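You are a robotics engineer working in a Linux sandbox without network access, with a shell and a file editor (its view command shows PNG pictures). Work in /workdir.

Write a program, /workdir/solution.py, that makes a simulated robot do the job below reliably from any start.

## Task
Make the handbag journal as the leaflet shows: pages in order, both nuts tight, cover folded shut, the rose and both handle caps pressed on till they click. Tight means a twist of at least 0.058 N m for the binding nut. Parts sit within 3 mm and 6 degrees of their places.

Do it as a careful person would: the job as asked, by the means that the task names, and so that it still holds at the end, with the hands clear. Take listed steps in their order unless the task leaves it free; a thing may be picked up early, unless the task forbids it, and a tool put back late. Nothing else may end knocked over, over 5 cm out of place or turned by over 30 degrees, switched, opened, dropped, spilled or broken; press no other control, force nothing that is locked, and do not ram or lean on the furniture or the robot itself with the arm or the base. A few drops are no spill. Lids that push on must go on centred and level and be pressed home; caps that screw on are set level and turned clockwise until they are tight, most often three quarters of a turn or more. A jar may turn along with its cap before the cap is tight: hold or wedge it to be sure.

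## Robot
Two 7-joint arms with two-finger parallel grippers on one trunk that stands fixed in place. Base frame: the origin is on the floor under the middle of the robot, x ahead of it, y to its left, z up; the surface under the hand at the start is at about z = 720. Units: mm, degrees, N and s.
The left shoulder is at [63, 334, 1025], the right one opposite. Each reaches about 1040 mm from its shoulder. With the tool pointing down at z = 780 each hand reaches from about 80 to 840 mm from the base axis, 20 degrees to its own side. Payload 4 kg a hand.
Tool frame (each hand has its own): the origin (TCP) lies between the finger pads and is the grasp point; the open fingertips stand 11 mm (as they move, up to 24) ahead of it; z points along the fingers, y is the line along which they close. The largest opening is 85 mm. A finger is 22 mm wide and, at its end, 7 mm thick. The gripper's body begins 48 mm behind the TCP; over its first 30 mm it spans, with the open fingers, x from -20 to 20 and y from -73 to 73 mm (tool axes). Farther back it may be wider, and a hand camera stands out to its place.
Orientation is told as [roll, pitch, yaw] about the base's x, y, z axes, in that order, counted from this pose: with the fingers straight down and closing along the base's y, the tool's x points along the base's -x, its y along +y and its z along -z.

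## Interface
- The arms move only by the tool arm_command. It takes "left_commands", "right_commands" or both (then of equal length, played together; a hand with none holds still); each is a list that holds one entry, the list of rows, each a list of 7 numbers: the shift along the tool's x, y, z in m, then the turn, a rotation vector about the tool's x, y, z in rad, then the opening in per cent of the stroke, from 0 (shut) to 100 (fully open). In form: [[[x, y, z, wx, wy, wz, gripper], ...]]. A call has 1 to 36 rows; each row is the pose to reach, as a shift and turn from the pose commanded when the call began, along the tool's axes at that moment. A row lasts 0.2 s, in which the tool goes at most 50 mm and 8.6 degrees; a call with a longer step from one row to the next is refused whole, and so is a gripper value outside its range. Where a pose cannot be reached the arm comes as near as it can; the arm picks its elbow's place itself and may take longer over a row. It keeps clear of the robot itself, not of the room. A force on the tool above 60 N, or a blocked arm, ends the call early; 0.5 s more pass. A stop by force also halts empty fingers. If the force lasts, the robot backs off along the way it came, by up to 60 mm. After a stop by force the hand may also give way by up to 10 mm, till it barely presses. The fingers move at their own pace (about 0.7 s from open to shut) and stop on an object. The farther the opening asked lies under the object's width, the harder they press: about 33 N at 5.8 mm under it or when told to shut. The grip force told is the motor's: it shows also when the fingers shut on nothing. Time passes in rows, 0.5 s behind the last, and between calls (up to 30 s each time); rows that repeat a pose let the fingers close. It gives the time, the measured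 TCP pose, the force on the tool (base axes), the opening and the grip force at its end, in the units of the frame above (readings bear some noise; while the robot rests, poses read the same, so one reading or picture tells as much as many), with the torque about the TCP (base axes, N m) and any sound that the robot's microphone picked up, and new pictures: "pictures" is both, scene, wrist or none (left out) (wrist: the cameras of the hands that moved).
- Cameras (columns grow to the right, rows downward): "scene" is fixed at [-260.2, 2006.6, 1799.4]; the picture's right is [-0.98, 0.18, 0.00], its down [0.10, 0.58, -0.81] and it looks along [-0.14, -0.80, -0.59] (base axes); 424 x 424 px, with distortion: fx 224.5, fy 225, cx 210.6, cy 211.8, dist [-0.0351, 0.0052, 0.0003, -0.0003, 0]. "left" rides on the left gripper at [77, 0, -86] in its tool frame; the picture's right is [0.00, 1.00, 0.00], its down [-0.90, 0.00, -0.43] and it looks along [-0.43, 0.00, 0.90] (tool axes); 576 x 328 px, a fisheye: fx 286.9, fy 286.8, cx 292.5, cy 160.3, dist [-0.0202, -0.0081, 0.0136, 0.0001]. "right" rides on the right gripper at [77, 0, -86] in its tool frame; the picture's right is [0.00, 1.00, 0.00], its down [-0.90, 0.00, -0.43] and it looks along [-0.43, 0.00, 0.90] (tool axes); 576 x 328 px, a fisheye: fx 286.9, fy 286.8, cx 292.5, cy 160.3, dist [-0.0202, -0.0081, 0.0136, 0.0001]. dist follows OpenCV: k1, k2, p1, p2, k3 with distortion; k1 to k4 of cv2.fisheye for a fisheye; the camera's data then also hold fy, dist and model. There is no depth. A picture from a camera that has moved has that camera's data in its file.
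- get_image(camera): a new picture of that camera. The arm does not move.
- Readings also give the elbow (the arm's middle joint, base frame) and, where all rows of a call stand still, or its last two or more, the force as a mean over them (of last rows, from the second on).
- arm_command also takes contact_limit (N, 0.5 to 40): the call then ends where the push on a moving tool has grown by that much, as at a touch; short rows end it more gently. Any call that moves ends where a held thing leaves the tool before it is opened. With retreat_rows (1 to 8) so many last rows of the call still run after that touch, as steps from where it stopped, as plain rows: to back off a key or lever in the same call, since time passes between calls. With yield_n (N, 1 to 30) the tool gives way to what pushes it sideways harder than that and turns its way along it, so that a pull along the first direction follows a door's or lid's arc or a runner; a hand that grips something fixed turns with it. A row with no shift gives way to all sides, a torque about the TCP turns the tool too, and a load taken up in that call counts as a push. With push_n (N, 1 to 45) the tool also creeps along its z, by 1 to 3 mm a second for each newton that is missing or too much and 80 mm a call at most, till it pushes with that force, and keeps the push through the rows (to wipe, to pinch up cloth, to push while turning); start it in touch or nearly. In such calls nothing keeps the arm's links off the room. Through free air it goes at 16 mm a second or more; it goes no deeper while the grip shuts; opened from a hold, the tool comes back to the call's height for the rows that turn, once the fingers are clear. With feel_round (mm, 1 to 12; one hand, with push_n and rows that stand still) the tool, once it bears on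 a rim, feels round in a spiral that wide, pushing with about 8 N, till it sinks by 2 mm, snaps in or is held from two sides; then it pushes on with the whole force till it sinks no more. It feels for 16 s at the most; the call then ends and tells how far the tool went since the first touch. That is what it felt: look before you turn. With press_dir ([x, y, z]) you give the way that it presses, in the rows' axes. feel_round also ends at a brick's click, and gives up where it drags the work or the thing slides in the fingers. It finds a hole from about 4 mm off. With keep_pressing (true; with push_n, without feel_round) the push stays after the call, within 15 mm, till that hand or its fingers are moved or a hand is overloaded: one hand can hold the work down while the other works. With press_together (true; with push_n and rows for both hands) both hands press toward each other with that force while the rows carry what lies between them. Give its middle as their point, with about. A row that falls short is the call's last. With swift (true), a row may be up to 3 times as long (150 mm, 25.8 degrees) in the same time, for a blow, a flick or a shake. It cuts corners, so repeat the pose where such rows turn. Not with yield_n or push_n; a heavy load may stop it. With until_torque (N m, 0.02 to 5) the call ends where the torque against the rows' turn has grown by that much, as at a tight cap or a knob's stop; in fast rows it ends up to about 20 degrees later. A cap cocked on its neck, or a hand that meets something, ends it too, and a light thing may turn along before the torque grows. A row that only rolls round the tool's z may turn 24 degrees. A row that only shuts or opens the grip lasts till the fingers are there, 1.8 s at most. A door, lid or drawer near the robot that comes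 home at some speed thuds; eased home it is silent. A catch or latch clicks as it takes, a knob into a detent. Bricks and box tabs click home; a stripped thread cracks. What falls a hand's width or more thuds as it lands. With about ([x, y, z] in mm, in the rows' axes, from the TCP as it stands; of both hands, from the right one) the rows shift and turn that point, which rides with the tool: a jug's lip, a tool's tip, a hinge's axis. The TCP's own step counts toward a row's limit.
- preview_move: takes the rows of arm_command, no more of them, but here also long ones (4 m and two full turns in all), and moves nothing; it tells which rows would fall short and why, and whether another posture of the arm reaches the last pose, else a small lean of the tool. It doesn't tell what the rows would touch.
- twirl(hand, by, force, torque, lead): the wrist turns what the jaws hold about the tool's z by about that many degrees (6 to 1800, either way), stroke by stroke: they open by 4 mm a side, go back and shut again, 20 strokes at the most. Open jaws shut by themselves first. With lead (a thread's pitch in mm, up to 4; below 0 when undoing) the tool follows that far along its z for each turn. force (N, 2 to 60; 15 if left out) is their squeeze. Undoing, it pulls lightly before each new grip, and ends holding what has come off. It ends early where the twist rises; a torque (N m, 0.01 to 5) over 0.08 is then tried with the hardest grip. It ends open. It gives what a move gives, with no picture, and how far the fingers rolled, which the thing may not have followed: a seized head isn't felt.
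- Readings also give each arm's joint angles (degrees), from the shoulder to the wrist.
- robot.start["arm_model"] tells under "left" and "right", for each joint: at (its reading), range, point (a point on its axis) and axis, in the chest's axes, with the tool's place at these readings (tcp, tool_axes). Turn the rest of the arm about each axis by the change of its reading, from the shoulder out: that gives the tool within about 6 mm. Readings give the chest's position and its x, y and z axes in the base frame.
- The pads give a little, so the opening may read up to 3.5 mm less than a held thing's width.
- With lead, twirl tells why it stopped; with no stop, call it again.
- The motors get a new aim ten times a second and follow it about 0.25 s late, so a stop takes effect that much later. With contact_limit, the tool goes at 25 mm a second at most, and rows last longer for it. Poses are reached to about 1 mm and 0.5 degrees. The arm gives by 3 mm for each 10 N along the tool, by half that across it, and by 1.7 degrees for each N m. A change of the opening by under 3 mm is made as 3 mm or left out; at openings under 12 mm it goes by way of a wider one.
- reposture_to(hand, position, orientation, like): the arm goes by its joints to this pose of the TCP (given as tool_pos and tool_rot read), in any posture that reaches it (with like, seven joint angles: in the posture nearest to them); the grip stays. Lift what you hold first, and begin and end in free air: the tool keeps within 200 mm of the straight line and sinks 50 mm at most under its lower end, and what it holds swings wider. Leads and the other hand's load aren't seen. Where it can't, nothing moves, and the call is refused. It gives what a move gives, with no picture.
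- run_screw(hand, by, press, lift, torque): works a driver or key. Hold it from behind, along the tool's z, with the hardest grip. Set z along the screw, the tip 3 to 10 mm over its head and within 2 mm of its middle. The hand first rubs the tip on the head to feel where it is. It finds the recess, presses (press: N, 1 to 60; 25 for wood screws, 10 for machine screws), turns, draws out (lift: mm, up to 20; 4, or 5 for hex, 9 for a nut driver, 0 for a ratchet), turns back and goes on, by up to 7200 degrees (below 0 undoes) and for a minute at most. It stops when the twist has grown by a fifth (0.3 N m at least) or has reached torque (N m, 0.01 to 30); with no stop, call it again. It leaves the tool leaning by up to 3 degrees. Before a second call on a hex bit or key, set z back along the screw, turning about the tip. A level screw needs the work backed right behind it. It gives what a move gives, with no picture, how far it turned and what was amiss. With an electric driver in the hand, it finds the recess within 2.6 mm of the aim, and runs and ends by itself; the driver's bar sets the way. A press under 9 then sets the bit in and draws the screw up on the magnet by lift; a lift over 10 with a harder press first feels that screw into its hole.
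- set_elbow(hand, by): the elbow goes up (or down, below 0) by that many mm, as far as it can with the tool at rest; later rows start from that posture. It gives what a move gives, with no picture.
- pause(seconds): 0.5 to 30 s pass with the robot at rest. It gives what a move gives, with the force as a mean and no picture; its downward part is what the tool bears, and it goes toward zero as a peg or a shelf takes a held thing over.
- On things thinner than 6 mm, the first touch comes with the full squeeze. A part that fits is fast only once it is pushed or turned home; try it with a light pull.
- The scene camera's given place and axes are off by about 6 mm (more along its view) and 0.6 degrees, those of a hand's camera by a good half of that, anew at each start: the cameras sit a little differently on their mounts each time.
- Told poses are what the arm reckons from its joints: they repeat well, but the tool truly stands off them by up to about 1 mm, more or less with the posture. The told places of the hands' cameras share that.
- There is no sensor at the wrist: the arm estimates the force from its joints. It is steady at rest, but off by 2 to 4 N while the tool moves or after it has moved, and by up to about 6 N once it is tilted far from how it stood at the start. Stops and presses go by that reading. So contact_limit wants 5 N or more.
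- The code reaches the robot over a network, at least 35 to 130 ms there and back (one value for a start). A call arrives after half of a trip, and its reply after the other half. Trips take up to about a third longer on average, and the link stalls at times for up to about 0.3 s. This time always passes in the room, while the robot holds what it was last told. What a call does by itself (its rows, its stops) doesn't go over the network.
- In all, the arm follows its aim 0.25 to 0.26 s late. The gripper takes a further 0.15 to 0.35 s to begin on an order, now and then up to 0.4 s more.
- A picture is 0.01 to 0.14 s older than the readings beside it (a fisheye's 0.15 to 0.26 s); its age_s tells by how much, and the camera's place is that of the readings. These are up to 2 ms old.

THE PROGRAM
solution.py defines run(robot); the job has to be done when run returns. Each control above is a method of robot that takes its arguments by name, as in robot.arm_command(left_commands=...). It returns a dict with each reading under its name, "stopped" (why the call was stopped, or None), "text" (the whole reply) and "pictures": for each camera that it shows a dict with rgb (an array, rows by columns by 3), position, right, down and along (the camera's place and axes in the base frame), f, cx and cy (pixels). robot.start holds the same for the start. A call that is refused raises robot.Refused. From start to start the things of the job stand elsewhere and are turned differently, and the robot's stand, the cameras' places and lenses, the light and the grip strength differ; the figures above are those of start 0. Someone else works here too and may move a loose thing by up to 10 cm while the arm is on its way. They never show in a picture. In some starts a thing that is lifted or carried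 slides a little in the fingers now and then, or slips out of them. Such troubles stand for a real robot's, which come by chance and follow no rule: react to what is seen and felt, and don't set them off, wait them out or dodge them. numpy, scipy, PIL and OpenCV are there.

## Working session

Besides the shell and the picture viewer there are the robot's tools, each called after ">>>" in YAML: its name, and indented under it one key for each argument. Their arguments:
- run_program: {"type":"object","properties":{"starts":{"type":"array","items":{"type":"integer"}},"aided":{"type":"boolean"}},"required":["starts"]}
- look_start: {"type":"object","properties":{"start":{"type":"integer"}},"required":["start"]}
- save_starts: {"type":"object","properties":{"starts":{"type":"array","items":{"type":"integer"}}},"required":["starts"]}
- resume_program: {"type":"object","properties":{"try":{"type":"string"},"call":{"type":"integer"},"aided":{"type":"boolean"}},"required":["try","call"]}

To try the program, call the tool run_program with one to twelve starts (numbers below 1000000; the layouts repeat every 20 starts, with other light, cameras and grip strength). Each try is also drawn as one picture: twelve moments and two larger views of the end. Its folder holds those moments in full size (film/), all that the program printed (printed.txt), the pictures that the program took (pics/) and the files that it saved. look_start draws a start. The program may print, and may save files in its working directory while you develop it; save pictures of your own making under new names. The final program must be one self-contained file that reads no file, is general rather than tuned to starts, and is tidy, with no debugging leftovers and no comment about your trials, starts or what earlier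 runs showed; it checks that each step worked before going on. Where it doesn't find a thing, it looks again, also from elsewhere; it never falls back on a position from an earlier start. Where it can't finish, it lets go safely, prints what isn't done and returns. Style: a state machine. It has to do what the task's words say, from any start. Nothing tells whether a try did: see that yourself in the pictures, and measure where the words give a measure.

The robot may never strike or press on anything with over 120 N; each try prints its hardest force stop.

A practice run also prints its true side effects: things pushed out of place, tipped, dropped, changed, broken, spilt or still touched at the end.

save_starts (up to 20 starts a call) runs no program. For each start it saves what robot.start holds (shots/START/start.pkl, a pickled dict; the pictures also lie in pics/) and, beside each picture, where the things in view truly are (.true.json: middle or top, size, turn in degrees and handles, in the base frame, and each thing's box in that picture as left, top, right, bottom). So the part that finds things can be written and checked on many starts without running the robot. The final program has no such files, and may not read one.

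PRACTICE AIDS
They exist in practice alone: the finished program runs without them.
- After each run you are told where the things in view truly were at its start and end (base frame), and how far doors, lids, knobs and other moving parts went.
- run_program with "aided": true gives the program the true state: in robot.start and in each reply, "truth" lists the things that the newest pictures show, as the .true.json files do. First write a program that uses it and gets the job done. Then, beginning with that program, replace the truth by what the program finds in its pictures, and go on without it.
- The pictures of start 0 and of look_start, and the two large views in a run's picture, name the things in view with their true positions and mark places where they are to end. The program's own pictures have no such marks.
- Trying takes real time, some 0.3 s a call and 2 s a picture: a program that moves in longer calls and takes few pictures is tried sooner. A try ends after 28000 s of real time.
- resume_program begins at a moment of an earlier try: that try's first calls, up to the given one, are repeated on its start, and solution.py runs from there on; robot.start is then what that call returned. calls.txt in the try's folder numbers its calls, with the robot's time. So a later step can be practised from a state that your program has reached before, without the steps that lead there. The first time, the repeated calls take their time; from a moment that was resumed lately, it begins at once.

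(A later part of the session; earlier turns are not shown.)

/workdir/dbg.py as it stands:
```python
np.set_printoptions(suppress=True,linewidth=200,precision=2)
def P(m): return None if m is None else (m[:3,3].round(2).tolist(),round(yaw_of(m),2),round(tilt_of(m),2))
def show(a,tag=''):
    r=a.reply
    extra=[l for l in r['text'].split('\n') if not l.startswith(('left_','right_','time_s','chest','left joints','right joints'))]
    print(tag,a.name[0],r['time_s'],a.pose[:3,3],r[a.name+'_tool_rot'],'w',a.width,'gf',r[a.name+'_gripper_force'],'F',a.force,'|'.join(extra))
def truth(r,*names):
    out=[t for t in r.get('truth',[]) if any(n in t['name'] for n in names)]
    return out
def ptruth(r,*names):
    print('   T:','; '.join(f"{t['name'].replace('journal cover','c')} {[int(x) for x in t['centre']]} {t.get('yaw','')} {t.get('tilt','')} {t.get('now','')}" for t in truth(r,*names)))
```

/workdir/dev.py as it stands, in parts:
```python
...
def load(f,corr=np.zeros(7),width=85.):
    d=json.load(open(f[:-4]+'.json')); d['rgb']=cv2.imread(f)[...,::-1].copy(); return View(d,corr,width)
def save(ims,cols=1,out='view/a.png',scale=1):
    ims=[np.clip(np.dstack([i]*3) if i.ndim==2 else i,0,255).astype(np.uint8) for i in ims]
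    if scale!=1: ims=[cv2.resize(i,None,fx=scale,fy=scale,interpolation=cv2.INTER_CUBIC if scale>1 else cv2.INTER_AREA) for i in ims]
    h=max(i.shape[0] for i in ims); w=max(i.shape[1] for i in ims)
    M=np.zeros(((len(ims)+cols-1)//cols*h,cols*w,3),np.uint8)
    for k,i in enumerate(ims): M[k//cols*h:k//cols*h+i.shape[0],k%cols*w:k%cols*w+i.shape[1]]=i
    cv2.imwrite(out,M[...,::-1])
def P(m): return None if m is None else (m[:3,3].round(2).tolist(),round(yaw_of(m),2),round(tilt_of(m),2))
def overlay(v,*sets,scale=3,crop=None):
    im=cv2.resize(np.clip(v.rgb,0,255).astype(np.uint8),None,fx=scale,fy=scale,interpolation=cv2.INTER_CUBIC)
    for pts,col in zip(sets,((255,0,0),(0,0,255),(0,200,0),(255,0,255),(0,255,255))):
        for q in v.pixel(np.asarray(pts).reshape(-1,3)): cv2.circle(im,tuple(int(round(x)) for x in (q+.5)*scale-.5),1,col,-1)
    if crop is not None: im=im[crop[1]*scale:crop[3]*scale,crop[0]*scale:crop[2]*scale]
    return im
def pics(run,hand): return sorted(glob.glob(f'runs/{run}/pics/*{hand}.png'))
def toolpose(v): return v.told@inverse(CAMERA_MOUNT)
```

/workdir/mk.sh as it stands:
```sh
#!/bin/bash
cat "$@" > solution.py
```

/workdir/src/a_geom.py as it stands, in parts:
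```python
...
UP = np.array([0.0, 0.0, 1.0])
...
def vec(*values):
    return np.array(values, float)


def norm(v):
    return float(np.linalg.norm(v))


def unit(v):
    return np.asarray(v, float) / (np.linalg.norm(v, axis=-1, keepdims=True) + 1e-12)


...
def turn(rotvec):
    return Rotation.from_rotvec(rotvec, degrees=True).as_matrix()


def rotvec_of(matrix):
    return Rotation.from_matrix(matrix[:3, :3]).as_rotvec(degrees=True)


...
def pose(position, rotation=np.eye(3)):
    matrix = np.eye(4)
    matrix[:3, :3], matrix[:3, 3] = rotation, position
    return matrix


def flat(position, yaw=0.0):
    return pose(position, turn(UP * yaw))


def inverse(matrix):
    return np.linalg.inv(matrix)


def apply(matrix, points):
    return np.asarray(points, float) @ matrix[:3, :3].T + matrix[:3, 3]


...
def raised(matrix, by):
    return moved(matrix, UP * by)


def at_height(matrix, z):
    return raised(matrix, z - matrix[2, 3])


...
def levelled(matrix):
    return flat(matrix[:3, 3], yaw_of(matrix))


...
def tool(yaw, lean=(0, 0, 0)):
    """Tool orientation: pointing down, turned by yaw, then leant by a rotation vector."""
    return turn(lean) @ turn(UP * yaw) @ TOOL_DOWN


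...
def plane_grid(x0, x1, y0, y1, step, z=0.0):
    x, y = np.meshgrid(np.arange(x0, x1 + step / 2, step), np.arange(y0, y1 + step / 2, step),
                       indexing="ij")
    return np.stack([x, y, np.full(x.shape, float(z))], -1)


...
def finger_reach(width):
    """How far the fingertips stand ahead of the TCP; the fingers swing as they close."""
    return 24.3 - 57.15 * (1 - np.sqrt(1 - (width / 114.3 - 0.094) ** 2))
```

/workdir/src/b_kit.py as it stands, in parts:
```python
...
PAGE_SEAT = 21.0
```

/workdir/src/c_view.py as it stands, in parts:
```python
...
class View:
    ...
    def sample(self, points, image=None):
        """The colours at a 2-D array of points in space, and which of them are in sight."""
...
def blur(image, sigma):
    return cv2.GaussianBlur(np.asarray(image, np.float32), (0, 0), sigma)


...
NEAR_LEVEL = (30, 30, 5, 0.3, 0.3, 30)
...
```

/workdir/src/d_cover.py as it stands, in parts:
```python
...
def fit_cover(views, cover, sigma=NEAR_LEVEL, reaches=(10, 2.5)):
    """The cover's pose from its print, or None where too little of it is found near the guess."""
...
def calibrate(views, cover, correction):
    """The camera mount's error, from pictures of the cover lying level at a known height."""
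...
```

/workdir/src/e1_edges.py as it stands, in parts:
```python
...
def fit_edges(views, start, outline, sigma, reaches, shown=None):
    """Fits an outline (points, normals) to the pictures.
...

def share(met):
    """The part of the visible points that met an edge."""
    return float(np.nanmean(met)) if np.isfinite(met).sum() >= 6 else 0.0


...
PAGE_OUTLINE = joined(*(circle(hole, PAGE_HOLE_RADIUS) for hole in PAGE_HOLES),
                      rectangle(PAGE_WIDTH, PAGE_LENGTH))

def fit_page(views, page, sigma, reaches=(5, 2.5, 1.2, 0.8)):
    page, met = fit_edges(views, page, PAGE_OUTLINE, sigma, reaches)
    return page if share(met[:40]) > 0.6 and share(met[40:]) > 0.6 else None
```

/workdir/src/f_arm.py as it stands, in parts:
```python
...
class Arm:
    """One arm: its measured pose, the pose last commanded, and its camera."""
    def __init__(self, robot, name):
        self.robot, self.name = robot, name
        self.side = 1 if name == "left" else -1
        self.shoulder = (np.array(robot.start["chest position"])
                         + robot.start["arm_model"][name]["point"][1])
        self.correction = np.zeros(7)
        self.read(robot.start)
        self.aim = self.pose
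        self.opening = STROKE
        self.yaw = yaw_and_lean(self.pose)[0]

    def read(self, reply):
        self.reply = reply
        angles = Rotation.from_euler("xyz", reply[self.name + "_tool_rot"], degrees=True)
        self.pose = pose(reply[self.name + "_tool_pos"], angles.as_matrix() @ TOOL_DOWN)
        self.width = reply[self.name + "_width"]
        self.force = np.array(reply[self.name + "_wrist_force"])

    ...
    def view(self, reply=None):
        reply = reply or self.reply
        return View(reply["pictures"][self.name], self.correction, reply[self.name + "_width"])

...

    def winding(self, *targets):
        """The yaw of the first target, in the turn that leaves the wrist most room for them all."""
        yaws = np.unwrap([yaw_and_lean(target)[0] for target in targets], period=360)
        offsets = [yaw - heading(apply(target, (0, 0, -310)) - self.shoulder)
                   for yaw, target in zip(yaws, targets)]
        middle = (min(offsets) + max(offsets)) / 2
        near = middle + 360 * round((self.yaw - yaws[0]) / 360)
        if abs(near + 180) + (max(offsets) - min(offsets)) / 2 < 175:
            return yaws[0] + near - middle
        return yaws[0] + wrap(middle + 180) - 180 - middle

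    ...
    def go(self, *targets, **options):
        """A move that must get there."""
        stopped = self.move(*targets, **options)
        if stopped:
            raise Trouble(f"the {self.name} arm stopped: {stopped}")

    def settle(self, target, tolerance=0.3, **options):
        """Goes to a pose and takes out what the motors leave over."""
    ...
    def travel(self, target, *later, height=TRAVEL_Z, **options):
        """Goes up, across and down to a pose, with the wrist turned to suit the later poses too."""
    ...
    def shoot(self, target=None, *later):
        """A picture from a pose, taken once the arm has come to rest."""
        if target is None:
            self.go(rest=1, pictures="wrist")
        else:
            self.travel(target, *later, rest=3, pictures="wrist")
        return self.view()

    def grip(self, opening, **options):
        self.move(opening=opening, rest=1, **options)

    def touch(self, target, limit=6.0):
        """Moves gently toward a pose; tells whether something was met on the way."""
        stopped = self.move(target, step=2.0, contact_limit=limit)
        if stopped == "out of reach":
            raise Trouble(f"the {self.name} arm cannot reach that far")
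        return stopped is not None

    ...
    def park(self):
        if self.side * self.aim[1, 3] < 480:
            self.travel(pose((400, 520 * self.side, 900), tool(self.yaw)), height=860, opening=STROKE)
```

View /workdir/shots/6/pics/000_right.png

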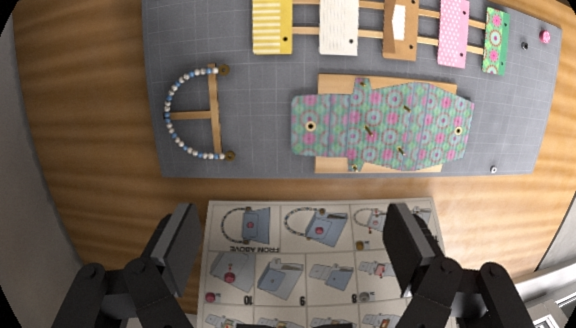

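```bash
cd /workdir && ls shots/6/pics runs/007_start6 runs/007_start6/pics && cat runs/007_start6/calls.txt | head -80 && cat runs/007_start6/printed.txt | cut -c1-250 && cat shots/6/pics/000_right.true.json | python3 -c "import json,sys; d=json.load(sys.stdin); [print(x) for x in (d if isinstance(d,list) else d.get('things',d))]" | cut -c1-330
```

```text
runs/007_start6:
calls.txt
film
film.png
pics
printed.txt
solution.py

runs/007_start6/pics:
000_left.json
000_left.png
000_right.json
000_right.png
000_scene.json
000_scene.png
004_left.json
004_left.png
006_left.json
006_left.png
007_left.json
007_left.png
008_left.json
008_left.png
011_left.json
011_left.png
016_right.json
016_right.png
017_right.json
017_right.png
018_right.json
018_right.png
020_right.json
020_right.png
022_right.json
022_right.png
026_right.json
026_right.png
039_right.json
039_right.png
045_right.json
045_right.png
049_right.json
049_right.png
062_right.json
062_right.png
070_right.json
070_right.png
074_right.json
074_right.png
087_right.json
087_right.png

shots/6/pics:
000_left.json
000_left.png
000_left.true.json
000_right.json
000_right.png
000_right.true.json
000_scene.json
000_scene.png
000_scene.true.json
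1 7.8 s arm_command
2 10.8 s arm_command
3 13.7 s arm_command
4 15.3 s arm_command
5 18.7 s arm_command
6 22.1 s arm_command
7 22.9 s arm_command
8 24.3 s arm_command
9 28.7 s arm_command
10 36.5 s arm_command
11 39.7 s arm_command
12 41.3 s arm_command
13 44.7 s arm_command
14 48.1 s arm_command
15 48.9 s arm_command
16 50.2 s arm_command
17 56.4 s arm_command
18 57.8 s arm_command
19 59.1 s arm_command
20 60.1 s arm_command
21 61.1 s arm_command
22 62.1 s arm_command
23 63.1 s arm_command
24 64.7 s arm_command
25 66.0 s arm_command
26 67.0 s arm_command
27 68.6 s arm_command
28 69.4 s arm_command
29 70.2 s arm_command
30 71.4 s arm_command
31 72.4 s arm_command
32 75.2 s arm_command
33 76.4 s arm_command
34 78.2 s arm_command
35 79.5 s arm_command
36 81.7 s arm_command
37 83.1 s arm_command
38 84.4 s arm_command
39 85.4 s arm_command
40 86.4 s arm_command
41 87.4 s arm_command
42 88.4 s arm_command
43 90.0 s arm_command
44 91.3 s arm_command
45 92.3 s arm_command
46 94.5 s arm_command
47 95.2 s arm_command
48 96.0 s arm_command
49 97.2 s arm_command
50 98.2 s arm_command
51 99.2 s arm_command
52 100.2 s arm_command
53 102.8 s arm_command
54 104.0 s arm_command
55 105.8 s arm_command
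56 107.0 s arm_command
57 109.7 s arm_command
58 111.1 s arm_command
59 112.4 s arm_command
60 113.4 s arm_command
61 114.4 s arm_command
62 115.4 s arm_command
63 117.1 s arm_command
64 118.7 s arm_command
65 120.1 s arm_command
66 121.1 s arm_command
67 123.1 s arm_command
68 124.0 s arm_command
69 124.8 s arm_command
left [ 0.03  0.46  2.01  0.06 -0.19 -0.25 -0.03] ([512.83, 48.36, 735.6], 90.15, 0.12) [14.2, 42.8, -24.8, 96.0, 23.6, 46.3, -9.5]
right [-0.91  0.4  -5.23 -0.39  0.51  0.24  0.04] ([512.14, 46.91, 735.6], 89.72, 0.06) [47.0, 51.3, 4.8, 70.8, -4.6, 58.2, -41.5]
page ([347.08, 67.85, 737.5], 89.72, 0.22)
at r 64.7 [387.   67.8 751.7] [0.0, 0.1, 0.0] w 66.0 gf 0.0 F [-0.1 -1.   1.3] 
grip r 66.0 [387.   67.9 751.9] [0.0, 0.1, 0.0] w 54.2 gf 17.9 F [-0.3 -0.6  1.6] 
cover ([511.93, 46.98, 735.46], 89.77, 0.22) page ([510.8, 67.14, 767.19], 88.35, 0.4) exp ([512.08, 68.25, 766.6], 89.72, 0.0)
  err [ 0.03  0.04 -0.02]
  touched False [ 0.03 -0.16  0.02]
 r 75.2 [553.3  70.  755.5] [-0.1, 0.7, 1.5] w 54.2 gf 17.5 F [ 1.8 -0.1 -0.1] 
   T: 
page ([347.0, -116.9, 737.91], 89.75, 0.25)
at r 90.0 [ 386.6 -117.4  752.4] [-0.1, 0.0, -0.1] w 66.3 gf 0.1 F [-0.1 -0.7  0.4] 
grip r 91.3 [ 386.6 -117.5  752.6] [-0.1, 0.0, -0.1] w 54.2 gf 17.8 F [-0.1 -0.7  0.7] 
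cover ([511.96, 46.92, 735.35], 89.76, 0.23) page ([510.48, 66.09, 767.48], 88.77, 0.22) exp ([511.25, 68.13, 766.76], 89.75, 0.22)
  err [ 0.01 -0.16  0.42]
  touched False [ 0.01 -0.26 -0.23]
 r 102.8 [552.4  69.8 759. ] [0.0, -0.2, 0.9] w 54.2 gf 17.2 F [0.9 0.  0.2] 
   T: 
page ([347.05, 253.02, 737.42], 89.77, 0.07)
at r 118.7 [387.  252.4 750.4] [0.2, 0.1, -0.4] w 66.3 gf 0.0 F [ 0.5 -0.2  0.3] 
grip r 120.1 [386.6 252.5 751.3] [0.0, -0.2, -0.4] w 53.9 gf 19.2 F [-0.3 -0.3  1.9] 
cover ([512.09, 46.74, 735.37], 89.77, 0.21) page None exp ([512.08, 67.45, 765.31], 89.87, 0.3)
Traceback (most recent call last):
  File "solution.py", line 656, in run
    held=inverse(a.pose)@p
         ~~~~~~~~~~~~~~~^~
ValueError: matmul: Input operand 1 does not have enough dimensions (has 0, gufunc core with signature (n?,k),(k,m?)->(n?,m?) requires 1)
{'name': 'journal cover', 'centre': [512.0, 49.0, 753.0], 'size': [102.0, 154.0, 37.0], 'yaw': -90.0, 'tilt': 0, 'foot_top_z': [734.0, 771.0], 'box': [344, 77, 418, 172]}
{'name': 'board page', 'centre': [347.0, 70.0, 735.0], 'size': [54.0, 112.0, 3.0], 'yaw': -90.0, 'tilt': 0, 'foot_top_z': [734.0, 737.0], 'box': [373, -17, 431, 63]}
{'name': 'board page', 'centre': [347.0, -115.0, 735.0], 'size': [54.0, 112.0, 3.0], 'yaw': -90.0, 'tilt': 0, 'foot_top_z': [734.0, 737.0], 'box': [248, -23, 292, 55]}
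{'name': 'board page', 'centre': [347.0, 255.0, 735.0], 'size': [54.0, 112.0, 3.0], 'yaw': -90.0, 'tilt': 0, 'foot_top_z': [734.0, 737.0], 'box': [468, 2, 523, 80]}
{'name': 'board page', 'centre': [347.0, -22.0, 735.0], 'size': [54.0, 112.0, 3.0], 'yaw': -90.0, 'tilt': 0, 'foot_top_z': [734.0, 737.0], 'box': [317, -22, 367, 57]}
{'name': 'board page', 'centre': [347.0, 163.0, 735.0], 'size': [54.0, 112.0, 3.0], 'yaw': -90.0, 'tilt': 0, 'foot_top_z': [734.0, 737.0], 'box': [425, -9, 483, 72]}
{'name': 'bead handle', 'centre': [492.0, -233.0, 738.0], 'size': [112.0, 152.0, 13.0], 'yaw': -90.0, 'tilt': 0, 'foot_top_z': [732.0, 745.0], 'box': [162, 63, 238, 162]}
{'name': 'binding nut', 'centre': [339.0, 335.0, 730.0], 'size': [14.0, 14.0, 8.0], 'yaw': 73.0, 'tilt': 0, 'foot_top_z': [726.0, 734.0], 'box': [519, 40, 529, 52]}
{'name': 'binding nut', 'centre': [590.0, 316.0, 730.0], 'size': [14.0, 14.0, 8.0], 'yaw': -96.0, 'tilt': 0, 'foot_top_z': [726.0, 734.0], 'box': [490, 166, 497, 173]}
{'name': 'rose button', 'centre': [308.0, 392.0, 732.0], 'size': [24.0, 24.0, 12.0], 'yaw': 0.0, 'tilt': 0, 'foot_top_z': [726.0, 737.0], 'box': [537, 27, 552, 46]}
{'name': 'handle cap', 'centre': [263.0, -363.0, 726.0], 'size': [13.0, 13.0, 12.0], 'yaw': -38.0, 'tilt': 0, 'foot_top_z': [720.0, 732.0], 'box': [113, -22, 126, -10]}
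{'name': 'handle cap', 'centre': [294.0, -292.0, 732.0], 'size': [13.0, 13.0, 12.0], 'yaw': 83.0, 'tilt': 0, 'foot_top_z': [726.0, 738.0], 'box': [148, -13, 161, -1]}
{'name': 'journal cover flap', 'centre': [512.0, -58.0, 735.0], 'handles': [[512.0, -79.0, 735.0]], 'moves': 'turns', 'axis': [-1.0, 0.0, 0.0], 'pivot': [512.0, -30.0, 735.0], 'now': -0.0, 'shut_open': [90.0, 0.0], 'box': [291, 93, 333, 158]}
{'name': 'journal cover top strip', 'centre': [512.0, -16.0, 735.0], 'moves': 'turns', 'axis': [-1.0, 0.0, 0.0], 'pivot': [512.0, -2.0, 735.0], 'now': -0.0, 'shut_open': [90.0, 0.0], 'box': [327, 94, 351, 158]}
{'name': 'journal cover front panel', 'centre': [512.0, 172.0, 735.0], 'handles': [[495.0, 217.0, 735.0]], 'moves': 'turns', 'axis': [1.0, 0.0, 0.0], 'pivot': [512.0, 126.0, 735.0], 'now': -0.0, 'shut_open': [90.0, 0.0], 'box': [412, 83, 477, 171]}
{'name': 'handle rest', 'centre': [492.0, -246.0, 730.0], 'size': [94.0, 156.0, 8.0], 'yaw': -90.0, 'tilt': 0, 'foot_top_z': [726.0, 734.0], 'box': [161, 63, 226, 160]}
```

```bash
cd /workdir && python3 - <<'E'
s=open('src/e1_edges.py').read()
new='''def edge_scores(view, guess, outline, reach, turns, step):
    """How well an outline meets edges at each turn and shift from a guess, within its own plane."""
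    points, normals = outline
    size = step * np.ceil((abs(points[:, :2]).max() * (1.42 if max(turns) > 8 else 1.15) + reach + 3) / step)
    colours, seen = view.sample(apply(guess, plane_grid(-size, size, -size, size, step, points[0, 2])))
    along_x, along_y = np.gradient(blur(colours, 0.8), step, axis=(0, 1))
    slopes = [np.linalg.norm(along_x * c + along_y * s, axis=2)
              for c, s, _ in map(toward, np.arange(0, 180, 15))]
    edges = [np.where(seen, (slopes[k] - slopes[k - 6]) / (slopes[k] + slopes[k - 6] + 6 / step), 0.1)
             for k in range(12)]
    far = int(reach / step)
    scores = np.zeros((len(turns), 2 * far + 1, 2 * far + 1), np.float32)
    for score, angle in zip(scores, turns):
        cells = np.round((points @ turn(UP * angle).T + size) / step).astype(int) - far
        bins = np.round((np.degrees(np.arctan2(normals[:, 1], normals[:, 0])) + angle) / 15).astype(int) % 12
        for (i, j, _), k in zip(cells, bins):
            score += edges[k][i:i + 2 * far + 1, j:j + 2 * far + 1]
    return scores / len(points)


def locate(view, guess, outline, reach, turn_reach=0.0, step=0.5):
    """The pose near a guess at which an outline meets edges best, and its score."""
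    spacing = np.degrees(step / abs(outline[0][:, :2]).max()) * 1.5
    turns = spacing * np.arange(-int(turn_reach / spacing), int(turn_reach / spacing) + 1)
    scores = edge_scores(view, guess, outline, reach, turns, step)
    k, i, j = np.unravel_index(scores.argmax(), scores.shape)
    far = scores.shape[1] // 2
    return guess @ flat(((i - far) * step, (j - far) * step, 0), turns[k]), float(scores.max())


def share(met):'''
s=s.replace('def share(met):',new)
s=s.replace('''def fit_page(views, page, sigma, reaches=(5, 2.5, 1.2, 0.8)):
    page, met = fit_edges(views, page, PAGE_OUTLINE, sigma, reaches)''','''def fit_page(view, page, sigma, reach=7.0):
    page, _ = locate(view, page, PAGE_OUTLINE, reach, reach)
    page, met = fit_edges([view], page, PAGE_OUTLINE, sigma, (1.2, 0.8, 0.8))''')
open('src/e1_edges.py','w').write(s)
E
cat t1.py; cat > t1.py <<'E'
from dev import *
corr=vec(-0.91,0.4,-5.23,-0.39,0.51,0.24,0.04)
for f,g in (('039',[512.08, 68.25, 766.6]),('062',[511.25, 68.13, 766.76]),('087',[512.08, 67.45, 765.31])):
    v=load(f'runs/007_start6/pics/{f}_right.png',corr,54)
    t=time.time()
    p,s=locate(v,flat(g,89.8),PAGE_OUTLINE,7,7); print(P(p),s,time.time()-t)
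    q=fit_page(v,flat(g,89.8),(10,10,2,2,2,5)); print(P(q), P(inverse(toolpose(v))@q), rotvec_of(inverse(toolpose(v))@q@pose((0,0,0),tool(-90))))
E
python3 t1.py
```

```text
from dev import *
fs=pics('007_start6','right'); x=vec(-0.91,0.4,-5.23,-0.39,0.51,0.24,0.04)
ims=[]
for f in fs[6:]:
    v=load(f,x); print(f[-13:],toolpose(v)[:3,3],[P(fit_page([v],flat([347,y,737.4],90),NEAR_LEVEL)) for y in (-24,161)])
for k,p in ((7,flat([510.8,67.14,767.19],88.35)),(13,flat([512.08,67.45,765.31],89.87))):
    v=load(fs[k],x,54); ims.append(overlay(v,apply(p,PAGE_OUTLINE[0]),crop=(140,0,440,328)))
save(ims,2)
([511.58, 67.25, 766.6], 89.03, 0.0) 0.4062543511390686 0.04110383987426758
([510.83, 67.12, 767.18], 88.39, 0.39) ([41.7, 0.88, 13.48], 91.7, 180.0) [-0.01 -0.48  1.7 ]
([510.74, 66.13, 766.76], 89.03, 0.0) 0.5154187679290771 0.03867387771606445
([510.57, 66.1, 767.43], 88.82, 0.19) ([41.09, 0.63, 13.98], 91.21, 180.0) [-0.08 -0.01  1.21]
([511.57, 65.45, 765.31], 89.8, 0.0) 0.41411152482032776 0.039621591567993164Traceback (most recent call last):
  File "/workdir/t1.py", line 7, in <module>
    q=fit_page(v,flat(g,89.8),(10,10,2,2,2,5)); print(P(q), P(inverse(toolpose(v))@q), rotvec_of(inverse(toolpose(v))@q@pose((0,0,0),tool(-90))))
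                                                              ~~~~~~~~~~~~~~~~~~~~^~
ValueError: matmul: Input operand 1 does not have enough dimensions (has 0, gufunc core with signature (n?,k),(k,m?)->(n?,m?) requires 1)
```

```bash
cd /workdir && cat > t1.py <<'E'
from dev import *
corr=vec(-0.91,0.4,-5.23,-0.39,0.51,0.24,0.04)
ims=[]
for f,g in (('039',[512.08, 68.25, 766.6]),('087',[512.08, 67.45, 765.31])):
    v=load(f'runs/007_start6/pics/{f}_right.png',corr,54)
    p,s=locate(v,flat(g,89.8),PAGE_OUTLINE,7,7); print(P(p),s)
    q,met=fit_edges([v],p,PAGE_OUTLINE,(10,10,2,2,2,5),(1.2,.8,.8)); print(P(q),share(met[:40]),share(met[40:]))
    pts=apply(q,PAGE_OUTLINE[0])
    ims.append(overlay(v,pts[met==0],pts[met==1],crop=(140,0,440,300)))
save(ims,2)
E
python3 t1.py
```

```text
([511.58, 67.25, 766.6], 89.03, 0.0) 0.4062543511390686
([510.83, 67.12, 767.18], 88.39, 0.39) 0.7 0.7377049180327869
([511.57, 65.45, 765.31], 89.8, 0.0) 0.41411152482032776
([510.7, 65.32, 766.17], 89.06, 0.28) 0.6 0.8333333333333334
```

View /workdir/view/a.png

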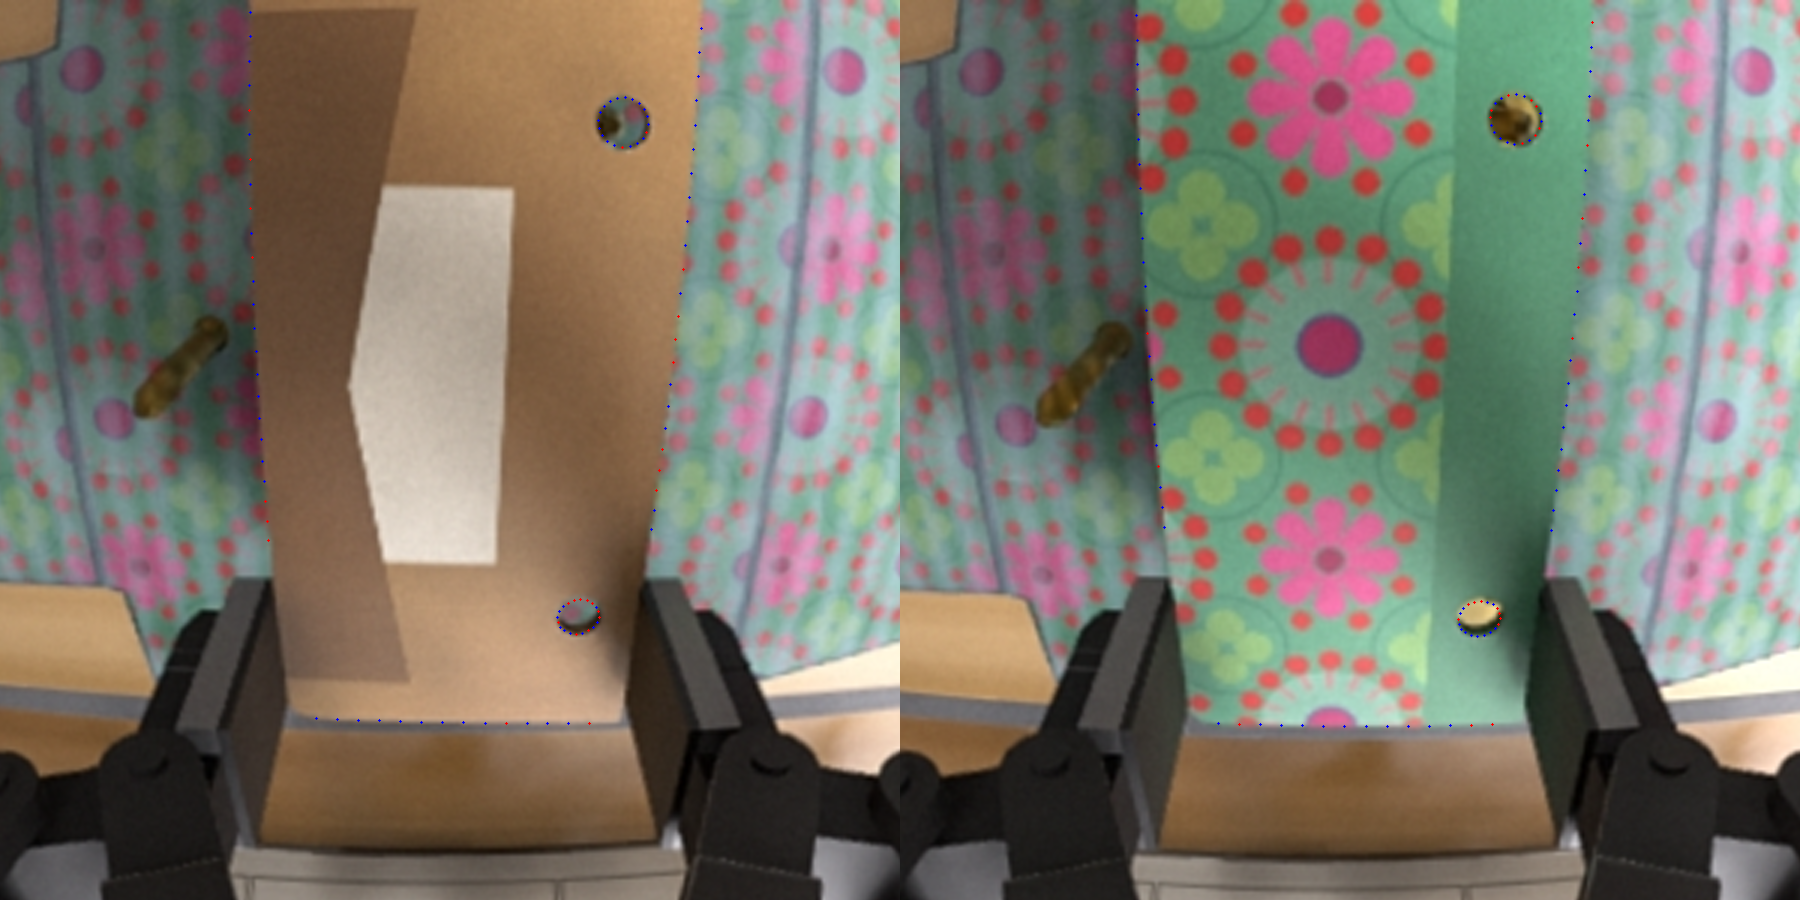

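```bash
cd /workdir && sed -i 's/share(met\[:40\]) > 0.6 and share(met\[40:\]) > 0.6/share(met[:40]) > 0.35 and share(met[40:]) > 0.55/' src/e1_edges.py && cat > e1.py <<'E'
def calib(a,cover):
    c=apply(cover,(10,0,0)); V=[]
    y0=-20 if a.name=='right' else -60
    for d,yaw in (((0,0,170),y0),((0,70,85),y0),((0,-70,85),y0),((0,0,85),y0-80),((0,0,85),y0-160),((-30,30,75),y0-160)):
        V.append(a.shoot(pose(c+d,tool(yaw))))
    a.correction,cover=calibrate(V,cover,a.correction); print(a.name,a.correction.round(3).tolist(),P(cover),a.reply[a.name+'_joint angles'])
    return cover
def run(robot):
    L,R=Arm(robot,'left'),Arm(robot,'right')
    R.park()
    calib(L,flat([512,49,735.6],90))
    for p in ((339,335),(590,316),(308,392)):
        for h in (70,25):
            L.shoot(pose((*p,734+h),tool(0 if p[0]>400 else -180)))
    L.park()
    cover=calib(R,flat([512,49,735.6],90))
    for p in ((263,-363),(294,-292),(492,-233)):
        for h in (90,30):
            R.shoot(pose((*p,734+h),tool(-90)))
    a=R
    G=pose((0,-40,finger_reach(54)-5),tool(-90))
    for n,y in enumerate((70,-115,255,-22,163)):
        page=flat([347,y,737],90)
        v=a.shoot(raised(page@G,40)); page=fit_page(v,page,NEAR_LEVEL); print('page',P(page))
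        page=levelled(at_height(page,737))
        a.go(raised(page@G,12),opening=66); a.settle(raised(page@G,9)); a.touch(page@G)
        a.grip(52,pictures='wrist')
        held=inverse(a.pose)@page
        print('gripped',P(fit_page(a.view(),page,(10,10,2,2,2,5))))
        seat=cover@flat((PAGE_SEAT,0,3*n+3))
        a.go(raised(a.aim,20),step=10)
        hover=at_height(seat,735.6+22.5+3+5)
        a.travel(hover@inverse(held),height=800); v=a.shoot()
        c=fit_cover([v],cover); p=fit_page(v,a.pose@held,(10,10,2,2,2,5)); print('cover',P(c),'page',P(p),'exp',P(a.pose@held))
        held=inverse(a.pose)@p
        seat=levelled(c)@flat((PAGE_SEAT,0,3*n+3))
        tgt=at_height(seat,735.6+22.5+3+1.5)@inverse(held)
        a.settle(tgt)
        print('  touched',a.touch(raised(seat,3)@inverse(held)),a.pose[:3,3]-(raised(seat,3)@inverse(held))[:3,3])
        a.grip(62); a.go(raised(a.aim,50),step=15,rest=2,pictures='wrist'); a.grip(85)
    R.park()
E
./mk.sh src/[a-f]*.py dbg.py e1.py
```

```text
(no output)
```

>>> run_program:
  starts: [6]

```text
start 6: the program crashed; ended at 88 s after 32 calls; force stops 0; side effects: none; picture: runs/008_start6/film.png
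truly, at the start (base frame, mm): journal cover middle [512.0, 49.0, 753.0], turned -90.0 degrees; board page middle [347.0, 70.0, 735.0], turned -90.0 degrees; board page middle [347.0, -115.0, 735.0], turned -90.0 degrees; board page middle [347.0, 255.0, 735.0], turned -90.0 degrees; board page middle [347.0, -22.0, 735.0], turned -90.0 degrees; board page middle [347.0, 163.0, 735.0], turned -90.0 degrees; bead handle middle [492.0, -233.0, 738.0], turned -90.0 degrees; binding nut middle [339.0, 335.0, 730.0], turned 73.0 degrees; binding nut middle [590.0, 316.0, 730.0], turned -96.0 degrees; rose button middle [308.0, 392.0, 732.0], turned 0.0 degrees; handle cap middle [263.0, -363.0, 726.0], turned -38.0 degrees; handle cap middle [294.0, -292.0, 732.0], turned 83.0 degrees; journal cover flap middle [512.0, -58.0, 735.0], turned to -0.0 degrees (shut 90.0, open 0.0); journal cover top strip middle [512.0, -16.0, 735.0], turned to -0.0 degrees (shut 90.0, open 0.0); journal cover front panel middle [512.0, 172.0, 735.0], turned to -0.0 degrees (shut 90.0, open 0.0); handle rest middle [492.0, -246.0, 730.0], turned -90.0 degrees
truly, at the end (base frame, mm): journal cover middle [512.0, 49.0, 753.0], turned -90.0 degrees; board page middle [347.0, 70.0, 735.0], turned -90.0 degrees; board page middle [347.0, -115.0, 735.0], turned -90.0 degrees; board page middle [347.0, 255.0, 735.0], turned -90.0 degrees; board page middle [347.0, -22.0, 735.0], turned -90.0 degrees; board page middle [347.0, 163.0, 735.0], turned -90.0 degrees; bead handle middle [492.0, -233.0, 738.0], turned -90.0 degrees; binding nut middle [339.0, 335.0, 730.0], turned 73.0 degrees; rose button middle [308.0, 392.0, 732.0], turned 0.0 degrees; handle cap middle [263.0, -363.0, 726.0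], turned -38.0 degrees; handle cap middle [294.0, -292.0, 732.0], turned 83.0 degrees; handle rest middle [492.0, -246.0, 730.0], turned -90.0 degrees; journal cover front panel middle [512.0, 172.0, 735.0], turned to -0.0 degrees (shut 90.0, open 0.0); journal cover flap middle [512.0, -58.0, 735.0], turned to -0.0 degrees (shut 90.0, open 0.0); journal cover top strip middle [512.0, -16.0, 735.0], turned to -0.0 degrees (shut 90.0, open 0.0); page rest middle [347.0, 66.0, 730.0], turned -90.0 degrees
truly, parts that move: journal cover flap turns from 90 (shut) to 0 (open) degrees: -0 at the start, -0 to -0 on the way, -0 at the end; journal cover top strip turns from 90 (shut) to 0 (open) degrees: -0 at the start, -0 to -0 on the way, -0 at the end; journal cover front panel turns from 90 (shut) to 0 (open) degrees: -0 at the start, -0 to -0 on the way, -0 at the end; journal cover spine turns from 90 (shut) to 0 (open) degrees: 0 at the start, 0 to 0 on the way, 0 at the end
left [-0.086, -0.052, 1.475, -0.079, -0.176, -0.042, 0.127] ([512.77, 48.48, 735.6], 89.96, 0.08) [13.9, 42.8, -25.2, 96.1, 23.8, 46.4, -9.7]
right [-0.956, 0.893, -5.908, -0.219, 0.553, -0.023, 0.174] ([511.99, 47.04, 735.6], 90.0, 0.07) [47.4, 51.3, 5.3, 71.1, -4.9, 57.7, -41.7]
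Traceback (most recent call last):
  File "solution.py", line 678, in run
    R.shoot(pose((*p,734+h),tool(-90)))
    ~~~~~~~^^^^^^^^^^^^^^^^^^^^^^^^^^^^
  File "solution.py", line 628, in shoot
    self.travel(target, *later, rest=3, pictures="wrist")
    ~~~~~~~~~~~^^^^^^^^^^^^^^^^^^^^^^^^^^^^^^^^^^^^^^^^^^
  File "solution.py", line 618, in travel
    self.go(*way, above, yaw=self.winding(target, *later),
    ~~~~~~~^^^^^^^^^^^^^^^^^^^^^^^^^^^^^^^^^^^^^^^^^^^^^^^
  File "solution.py", line 600, in go
    raise Trouble(f"the {self.name} arm stopped: {stopped}")
<run_path>.Trouble: the right arm stopped: out of reach
```

```bash
cd /workdir && cat tab.py && python3 - <<'E'
import json,glob,numpy as np,pickle
for s in range(20):
    T={}
    for f in glob.glob(f'shots/{s}/pics/*.true.json'):
        d=json.load(open(f)); d=d if isinstance(d,list) else d.get('things',d)
        for t in d: T[(t['name'],tuple(t['centre']))]=t
    out=[]
    for (n,c),t in sorted(T.items()):
        if n in('binding nut','rose button','handle cap','bead handle','journal cover'):
            w=np.array([c[0],c[1],1045.])
            dl,dr=[np.linalg.norm(w-[63,y,1025]) for y in (334,-334)]
            out.append(f"{n.split()[-1][:3]}({c[0]:.0f},{c[1]:.0f}){dl:.0f}/{dr:.0f}"+(f" y{t['yaw']:.0f}" if n in('bead handle','journal cover') else '')+(f" t{t['tilt']}" if t['tilt'] else ''))
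    print(s,' '.join(out))
E
```

```text
import json,pickle
for s in range(20):
    T={}
    for c in ['scene','right','left']:
        for t in json.load(open(f'shots/{s}/pics/000_{c}.true.json'))['things']:
            t.pop('box',None)
            T[(t['name'],tuple(t['centre']))]=t
    d=pickle.load(open(f'shots/{s}/start.pkl','rb'))
    print('==',s,d['left_tool_pos'],d['right_tool_pos'],d['chest position'])
    for k in sorted(T):
        t=T[k]
        if t['name'] in('board page',):
            print('  pg',t['centre'],t['yaw'],end=';')
            continue
        print('  ',t['name'],[int(x) for x in t['centre']],t.get('yaw'),t.get('tilt'),t.get('foot_top_z'),{a:b for a,b in t.items() if a not in('name','centre','yaw','tilt','foot_top_z','size','moves')} or '')
0 han(603,-210)767/554 y-134 t5 nut(355,300)295/698 nut(587,418)531/917 cap(382,-252)668/330 cap(439,-237)684/389 cov(594,155)561/722 y91 but(547,356)485/843
1 han(580,-165)719/544 y-59 t4 nut(525,475)483/932 nut(658,515)622/1037 cap(407,-104)557/414 cap(527,15)563/581 cov(593,351)531/866 y80 t4 but(379,491)353/884
2 han(539,-269)768/481 y162 t7 nut(366,249)315/657 nut(521,249)466/742 cap(336,-423)805/288 cap(406,-326)744/344 cov(544,44)562/612 y97 t4 but(417,216)374/654
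3 han(546,-192)714/504 y120 t6 nut(351,355)289/747 nut(565,413)509/900 cap(289,-219)598/254 cap(344,-192)597/315 cov(494,73)504/593 y93 but(396,466)359/867
4 han(561,-229)752/509 y-151 t4 nut(425,364)364/787 nut(577,252)521/780 cap(372,-302)707/311 cap(415,-282)710/356 cov(554,60)563/630 y-91 but(387,410)333/812
5 han(584,-284)809/524 y-47 t4 nut(450,314)388/755 nut(602,394)543/906 cap(369,-259)668/316 cap(569,-145)697/541 cov(595,59)599/662 y-90 but(535,270)477/767
6 han(492,-233)711/441 y-90 nut(339,335)277/724 nut(590,316)528/837 cap(263,-363)725/203 cap(294,-292)668/236 cov(512,49)532/590 y-90 but(308,392)253/766
7 han(472,-311)764/410 y-44 t5 nut(432,294)372/729 nut(535,270)477/767 cap(251,-66)442/328 cap(292,-308)682/231 cov(501,-74)599/510 y-89 but(446,222)400/675
8 han(584,-339)851/521 y88 t5 nut(464,348)402/791 nut(576,340)513/847 cap(374,-295)702/314 cap(391,-348)757/329 cov(546,-7)592/584 y-91 but(509,351)447/818
9 han(654,-300)867/592 y153 t3 nut(382,380)323/782 nut(657,403)598/947 cap(350,-234)637/305 cap(480,-292)752/420 cov(604,58)608/668 y-90 but(567,434)514/919
10 han(513,-268)752/455 y117 t4 nut(337,349)275/736 cap(272,-325)692/210 cap(315,-259)645/264 cov(517,242)464/734 y-88 t5 but(347,306)286/700
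11 han(545,-259)764/488 y145 t4 nut(478,222)430/694 nut(592,230)539/774 cap(314,-392)768/258 t87 cap(357,-437)825/312 cov(552,64)559/631 y71 t4 but(377,251)325/664
12 han(558,-201)729/513 y-133 t4 nut(486,293)425/757 nut(537,264)480/763 cap(364,-304)706/303 cap(434,-154)613/413 cov(549,59)559/625 y-90 but(355,370)295/762
13 han(513,-286)766/453 y55 t6 nut(282,381)225/748 nut(505,471)463/919 cap(289,-234)612/248 cap(320,-278)664/264 cov(501,95)499/613 y-88 but(312,462)281/834
14 han(577,-96)670/567 y27 t5 nut(520,517)493/966 nut(576,360)514/863 cap(379,-181)605/352 cap(462,-166)640/433 cov(584,130)560/698 y-89 but(421,510)399/917
15 han(564,-372)866/503 y-155 t3 nut(356,368)296/761 cap(296,-322)696/234 cap(411,-419)830/359 cov(510,227)460/718 y85 t1 but(359,297)299/697
16 han(672,-263)853/613 y130 t8 nut(350,351)288/743 t41 nut(591,284)531/813 cap(384,-270)684/328 cap(516,-88)619/516 cov(601,44)612/658 y-88 but(414,415)361/827
17 han(600,-264)804/542 y6 t5 nut(478,346)416/797 nut(659,263)601/844 cap(378,-227)644/333 cap(443,-230)680/394 cov(607,16)630/647 y-90 but(418,380)359/798
18 han(667,-220)820/615 y136 t4 nut(611,369)549/892 nut(695,314)633/905 cap(513,-370)836/452 t87 cap(540,-217)729/492 cov(635,137)605/741 y108 but(515,373)454/839
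19 han(630,-251)815/573 y-161 t4 nut(554,371)493/859 nut(631,258)573/821 cap(378,-271)682/322 cap(416,-250)683/363 cov(596,47)606/655 y-91 but(468,433)417/868
```

```bash
cd /workdir && python3 - <<'E'
import pickle
d=pickle.load(open('shots/6/start.pkl','rb'))
for h in('left','right'):
    print(h,d['arm_model'][h]['range'],d['arm_model'][h]['at'])
s=open('src/f_arm.py').read()
s=s.replace('''    def winding(self''','''    def eased(self, target):
        """The pose, leant about its TCP as little as brings it into comfortable reach."""
        axis = unit(np.cross(UP, target[:3, 3] - self.shoulder))
        leant = [pose(target[:3, 3], turn(axis * angle) @ target[:3, :3])
                 for angle in sorted(range(-45, 46), key=abs)]
        return min(leant, key=self.strain)

    def winding(self''')
open('src/f_arm.py','w').write(s)
s=open('e1.py').read()
s=s.replace("R.shoot(pose((*p,734+h),tool(-90)))","R.shoot(R.eased(pose((*p,734+h),tool(-180))))")
s=s.replace("""    a=R
    G=pose((0,-40,finger_reach(54)-5),tool(-90))""","""    R.park()
    a=L
    G=pose((0,40,finger_reach(54)-5),tool(90))""")
s=s.replace("a.grip(85)\n    R.park()","a.grip(85)\n    print('cover',P(c))")
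open('e1.py','w').write(s)
E
./mk.sh src/[a-f]*.py dbg.py e1.py
```

```text
left [[-175.0, 175.0], [-126.0, 126.0], [-175.0, 175.0], [2.0, 145.0], [-175.0, 175.0], [-117.0, 117.0], [-175.0, 175.0]] [11.99, 30.1, 37.74, 86.38, -19.05, 70.04, -151.46]
right [[-175.0, 175.0], [-126.0, 126.0], [-175.0, 175.0], [2.0, 145.0], [-175.0, 175.0], [-117.0, 117.0], [-175.0, 175.0]] [15.12, 22.93, -25.03, 78.47, 9.59, 80.71, 140.04]
```

>>> run_program:
  starts: [6]

```text
start 6: the program ran to its end; ended at 234 s after 142 calls; force stops 0; side effects: none; picture: runs/009_start6/film.png
truly, at the start (base frame, mm): journal cover middle [512.0, 49.0, 753.0], turned -90.0 degrees; board page middle [347.0, 70.0, 735.0], turned -90.0 degrees; board page middle [347.0, -115.0, 735.0], turned -90.0 degrees; board page middle [347.0, 255.0, 735.0], turned -90.0 degrees; board page middle [347.0, -22.0, 735.0], turned -90.0 degrees; board page middle [347.0, 163.0, 735.0], turned -90.0 degrees; bead handle middle [492.0, -233.0, 738.0], turned -90.0 degrees; binding nut middle [339.0, 335.0, 730.0], turned 73.0 degrees; binding nut middle [590.0, 316.0, 730.0], turned -96.0 degrees; rose button middle [308.0, 392.0, 732.0], turned 0.0 degrees; handle cap middle [263.0, -363.0, 726.0], turned -38.0 degrees; handle cap middle [294.0, -292.0, 732.0], turned 83.0 degrees; journal cover flap middle [512.0, -58.0, 735.0], turned to -0.0 degrees (shut 90.0, open 0.0); journal cover top strip middle [512.0, -16.0, 735.0], turned to -0.0 degrees (shut 90.0, open 0.0); journal cover front panel middle [512.0, 172.0, 735.0], turned to -0.0 degrees (shut 90.0, open 0.0); handle rest middle [492.0, -246.0, 730.0], turned -90.0 degrees
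truly, at the end (base frame, mm): journal cover middle [512.0, 49.0, 753.0], turned -90.0 degrees; board page middle [512.0, 70.0, 746.0], turned -91.0 degrees; board page middle [511.0, 70.0, 749.0], turned -90.0 degrees; bead handle middle [492.0, -233.0, 738.0], turned -90.0 degrees; binding nut middle [339.0, 335.0, 730.0], turned 73.0 degrees; binding nut middle [590.0, 316.0, 730.0], turned -96.0 degrees; rose button middle [308.0, 392.0, 732.0], turned 0.0 degrees; handle cap middle [263.0, -363.0, 726.0], turned -38.0 degrees; handle cap middle [294.0, -292.0, 732.0], turned 83.0 degrees; pressing block middle [512.0, 66.0, 730.0], turned -90.0 degrees; project board middle [442.0, 70.0, 723.0], turned -90.0 degrees; journal cover spine middle [512.0, 113.0, 735.0], turned to 0.0 degrees (shut 90.0, open 0.0); journal cover top strip middle [512.0, -16.0, 735.0], turned to 0.0 degrees (shut 90.0, open 0.0); journal cover front panel middle [512.0, 172.0, 735.0], turned to -0.0 degrees (shut 90.0, open 0.0); page rest middle [347.0, 66.0, 730.0], turned -90.0 degrees; journal cover flap middle [512.0, -58.0, 735.0], turned to -0.0 degrees (shut 90.0, open 0.0)
truly, parts that move: journal cover flap turns from 90 (shut) to 0 (open) degrees: -0 at the start, -0 to -0 on the way, -0 at the end; journal cover top strip turns from 90 (shut) to 0 (open) degrees: -0 at the start, -0 to -0 on the way, 0 at the end; journal cover front panel turns from 90 (shut) to 0 (open) degrees: -0 at the start, -0 to -0 on the way, -0 at the end; journal cover spine turns from 90 (shut) to 0 (open) degrees: 0 at the start, 0 to 0 on the way, 0 at the end
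left [0.006, 0.4, 1.772, 0.064, -0.206, -0.041, -0.004] ([512.84, 48.49, 735.6], 89.94, 0.06) [14.9, 42.5, -23.6, 96.1, 22.4, 46.0, -8.6]
right [-0.838, 0.81, -5.277, -0.289, 0.517, -0.01, -0.022] ([512.11, 46.77, 735.6], 89.97, 0.04) [47.4, 51.2, 5.5, 71.3, -5.1, 57.7, -41.2]
page ([347.96, 69.54, 737.43], 89.88, 0.05)
gripped ([348.35, 68.73, 737.93], 90.4, 0.63)
cover ([512.71, 48.54, 735.7], 89.97, 0.17) page ([511.28, 67.84, 766.76], 90.38, 0.55) exp ([511.06, 68.22, 766.2], 89.88, 0.1)
  touched False [-0.55  0.1  -0.03]
page ([347.75, -115.63, 737.65], 89.9, 0.25)
gripped ([347.33, -115.56, 737.76], 90.93, 0.39)
cover ([512.67, 48.13, 735.79], 90.03, 0.15) page ([512.11, 66.93, 766.22], 90.96, 0.16) exp ([512.05, 66.97, 765.6], 89.9, 0.0)
  touched False [ 0.   -0.18  0.05]
page ([347.84, 254.49, 737.65], 89.9, 0.18)
gripped ([348.1, 254.18, 737.92], 90.31, 0.49)
cover ([512.77, 48.43, 735.58], 90.04, 0.16) page ([511.39, 67.53, 766.72], 90.31, 0.52) exp ([511.44, 67.49, 766.3], 89.9, 0.0)
  touched False [-0.18  0.14 -0.39]
page ([347.94, -22.98, 738.07], 89.91, 0.39)
gripped ([349.08, -24.09, 737.84], 90.48, 0.21)
cover ([512.74, 48.21, 735.77], 90.05, 0.16) page ([512.63, 66.21, 766.72], 90.49, 0.27) exp ([511.24, 67.52, 766.0], 89.91, 0.0)
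  touched False [ 0.16 -0.07 -0.39]
page ([347.86, 161.8, 737.95], 89.95, 0.14)
gripped ([348.58, 161.35, 737.87], 90.45, 0.25)
cover ([512.68, 48.2, 735.7], 90.03, 0.16) page ([512.76, 68.62, 767.38], 90.93, 0.45) exp ([511.87, 68.86, 766.4], 90.45, 0.0)
  touched False [-0.6   0.15 -0.44]
cover ([512.68, 48.2, 735.7], 90.03, 0.16)
```

```bash
cd /workdir && ls runs/009_start6/pics/*.png | xargs -n1 basename | tr '\n' ' '
python3 - <<'E'
from dev import *
L=pics('009_start6','left'); R=pics('009_start6','right')
fs=L[7:13]+R[7:13]
print([f[-13:] for f in fs])
save([cv2.imread(f)[...,::-1] for f in fs],3)
E
```

```text
000_left.png 000_right.png 000_scene.png 004_left.png 006_left.png 007_left.png 008_left.png 010_left.png 012_left.png 015_left.png 018_left.png 021_left.png 023_left.png 026_left.png 028_left.png 033_right.png 034_right.png 035_right.png 037_right.png 038_right.png 041_right.png 042_right.png 045_right.png 046_right.png 049_right.png 050_right.png 053_right.png 057_left.png 066_left.png 071_left.png 078_left.png 081_left.png 089_left.png 094_left.png 102_left.png 106_left.png 114_left.png 118_left.png 125_left.png 128_left.png 136_left.png 140_left.png 147_left.png 151_left.png 158_left.png 163_left.png 170_left.png ['/015_left.png', '/018_left.png', '/021_left.png', '/023_left.png', '/026_left.png', '/028_left.png', '042_right.png', '045_right.png', '046_right.png', '049_right.png', '050_right.png', '053_right.png']
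```

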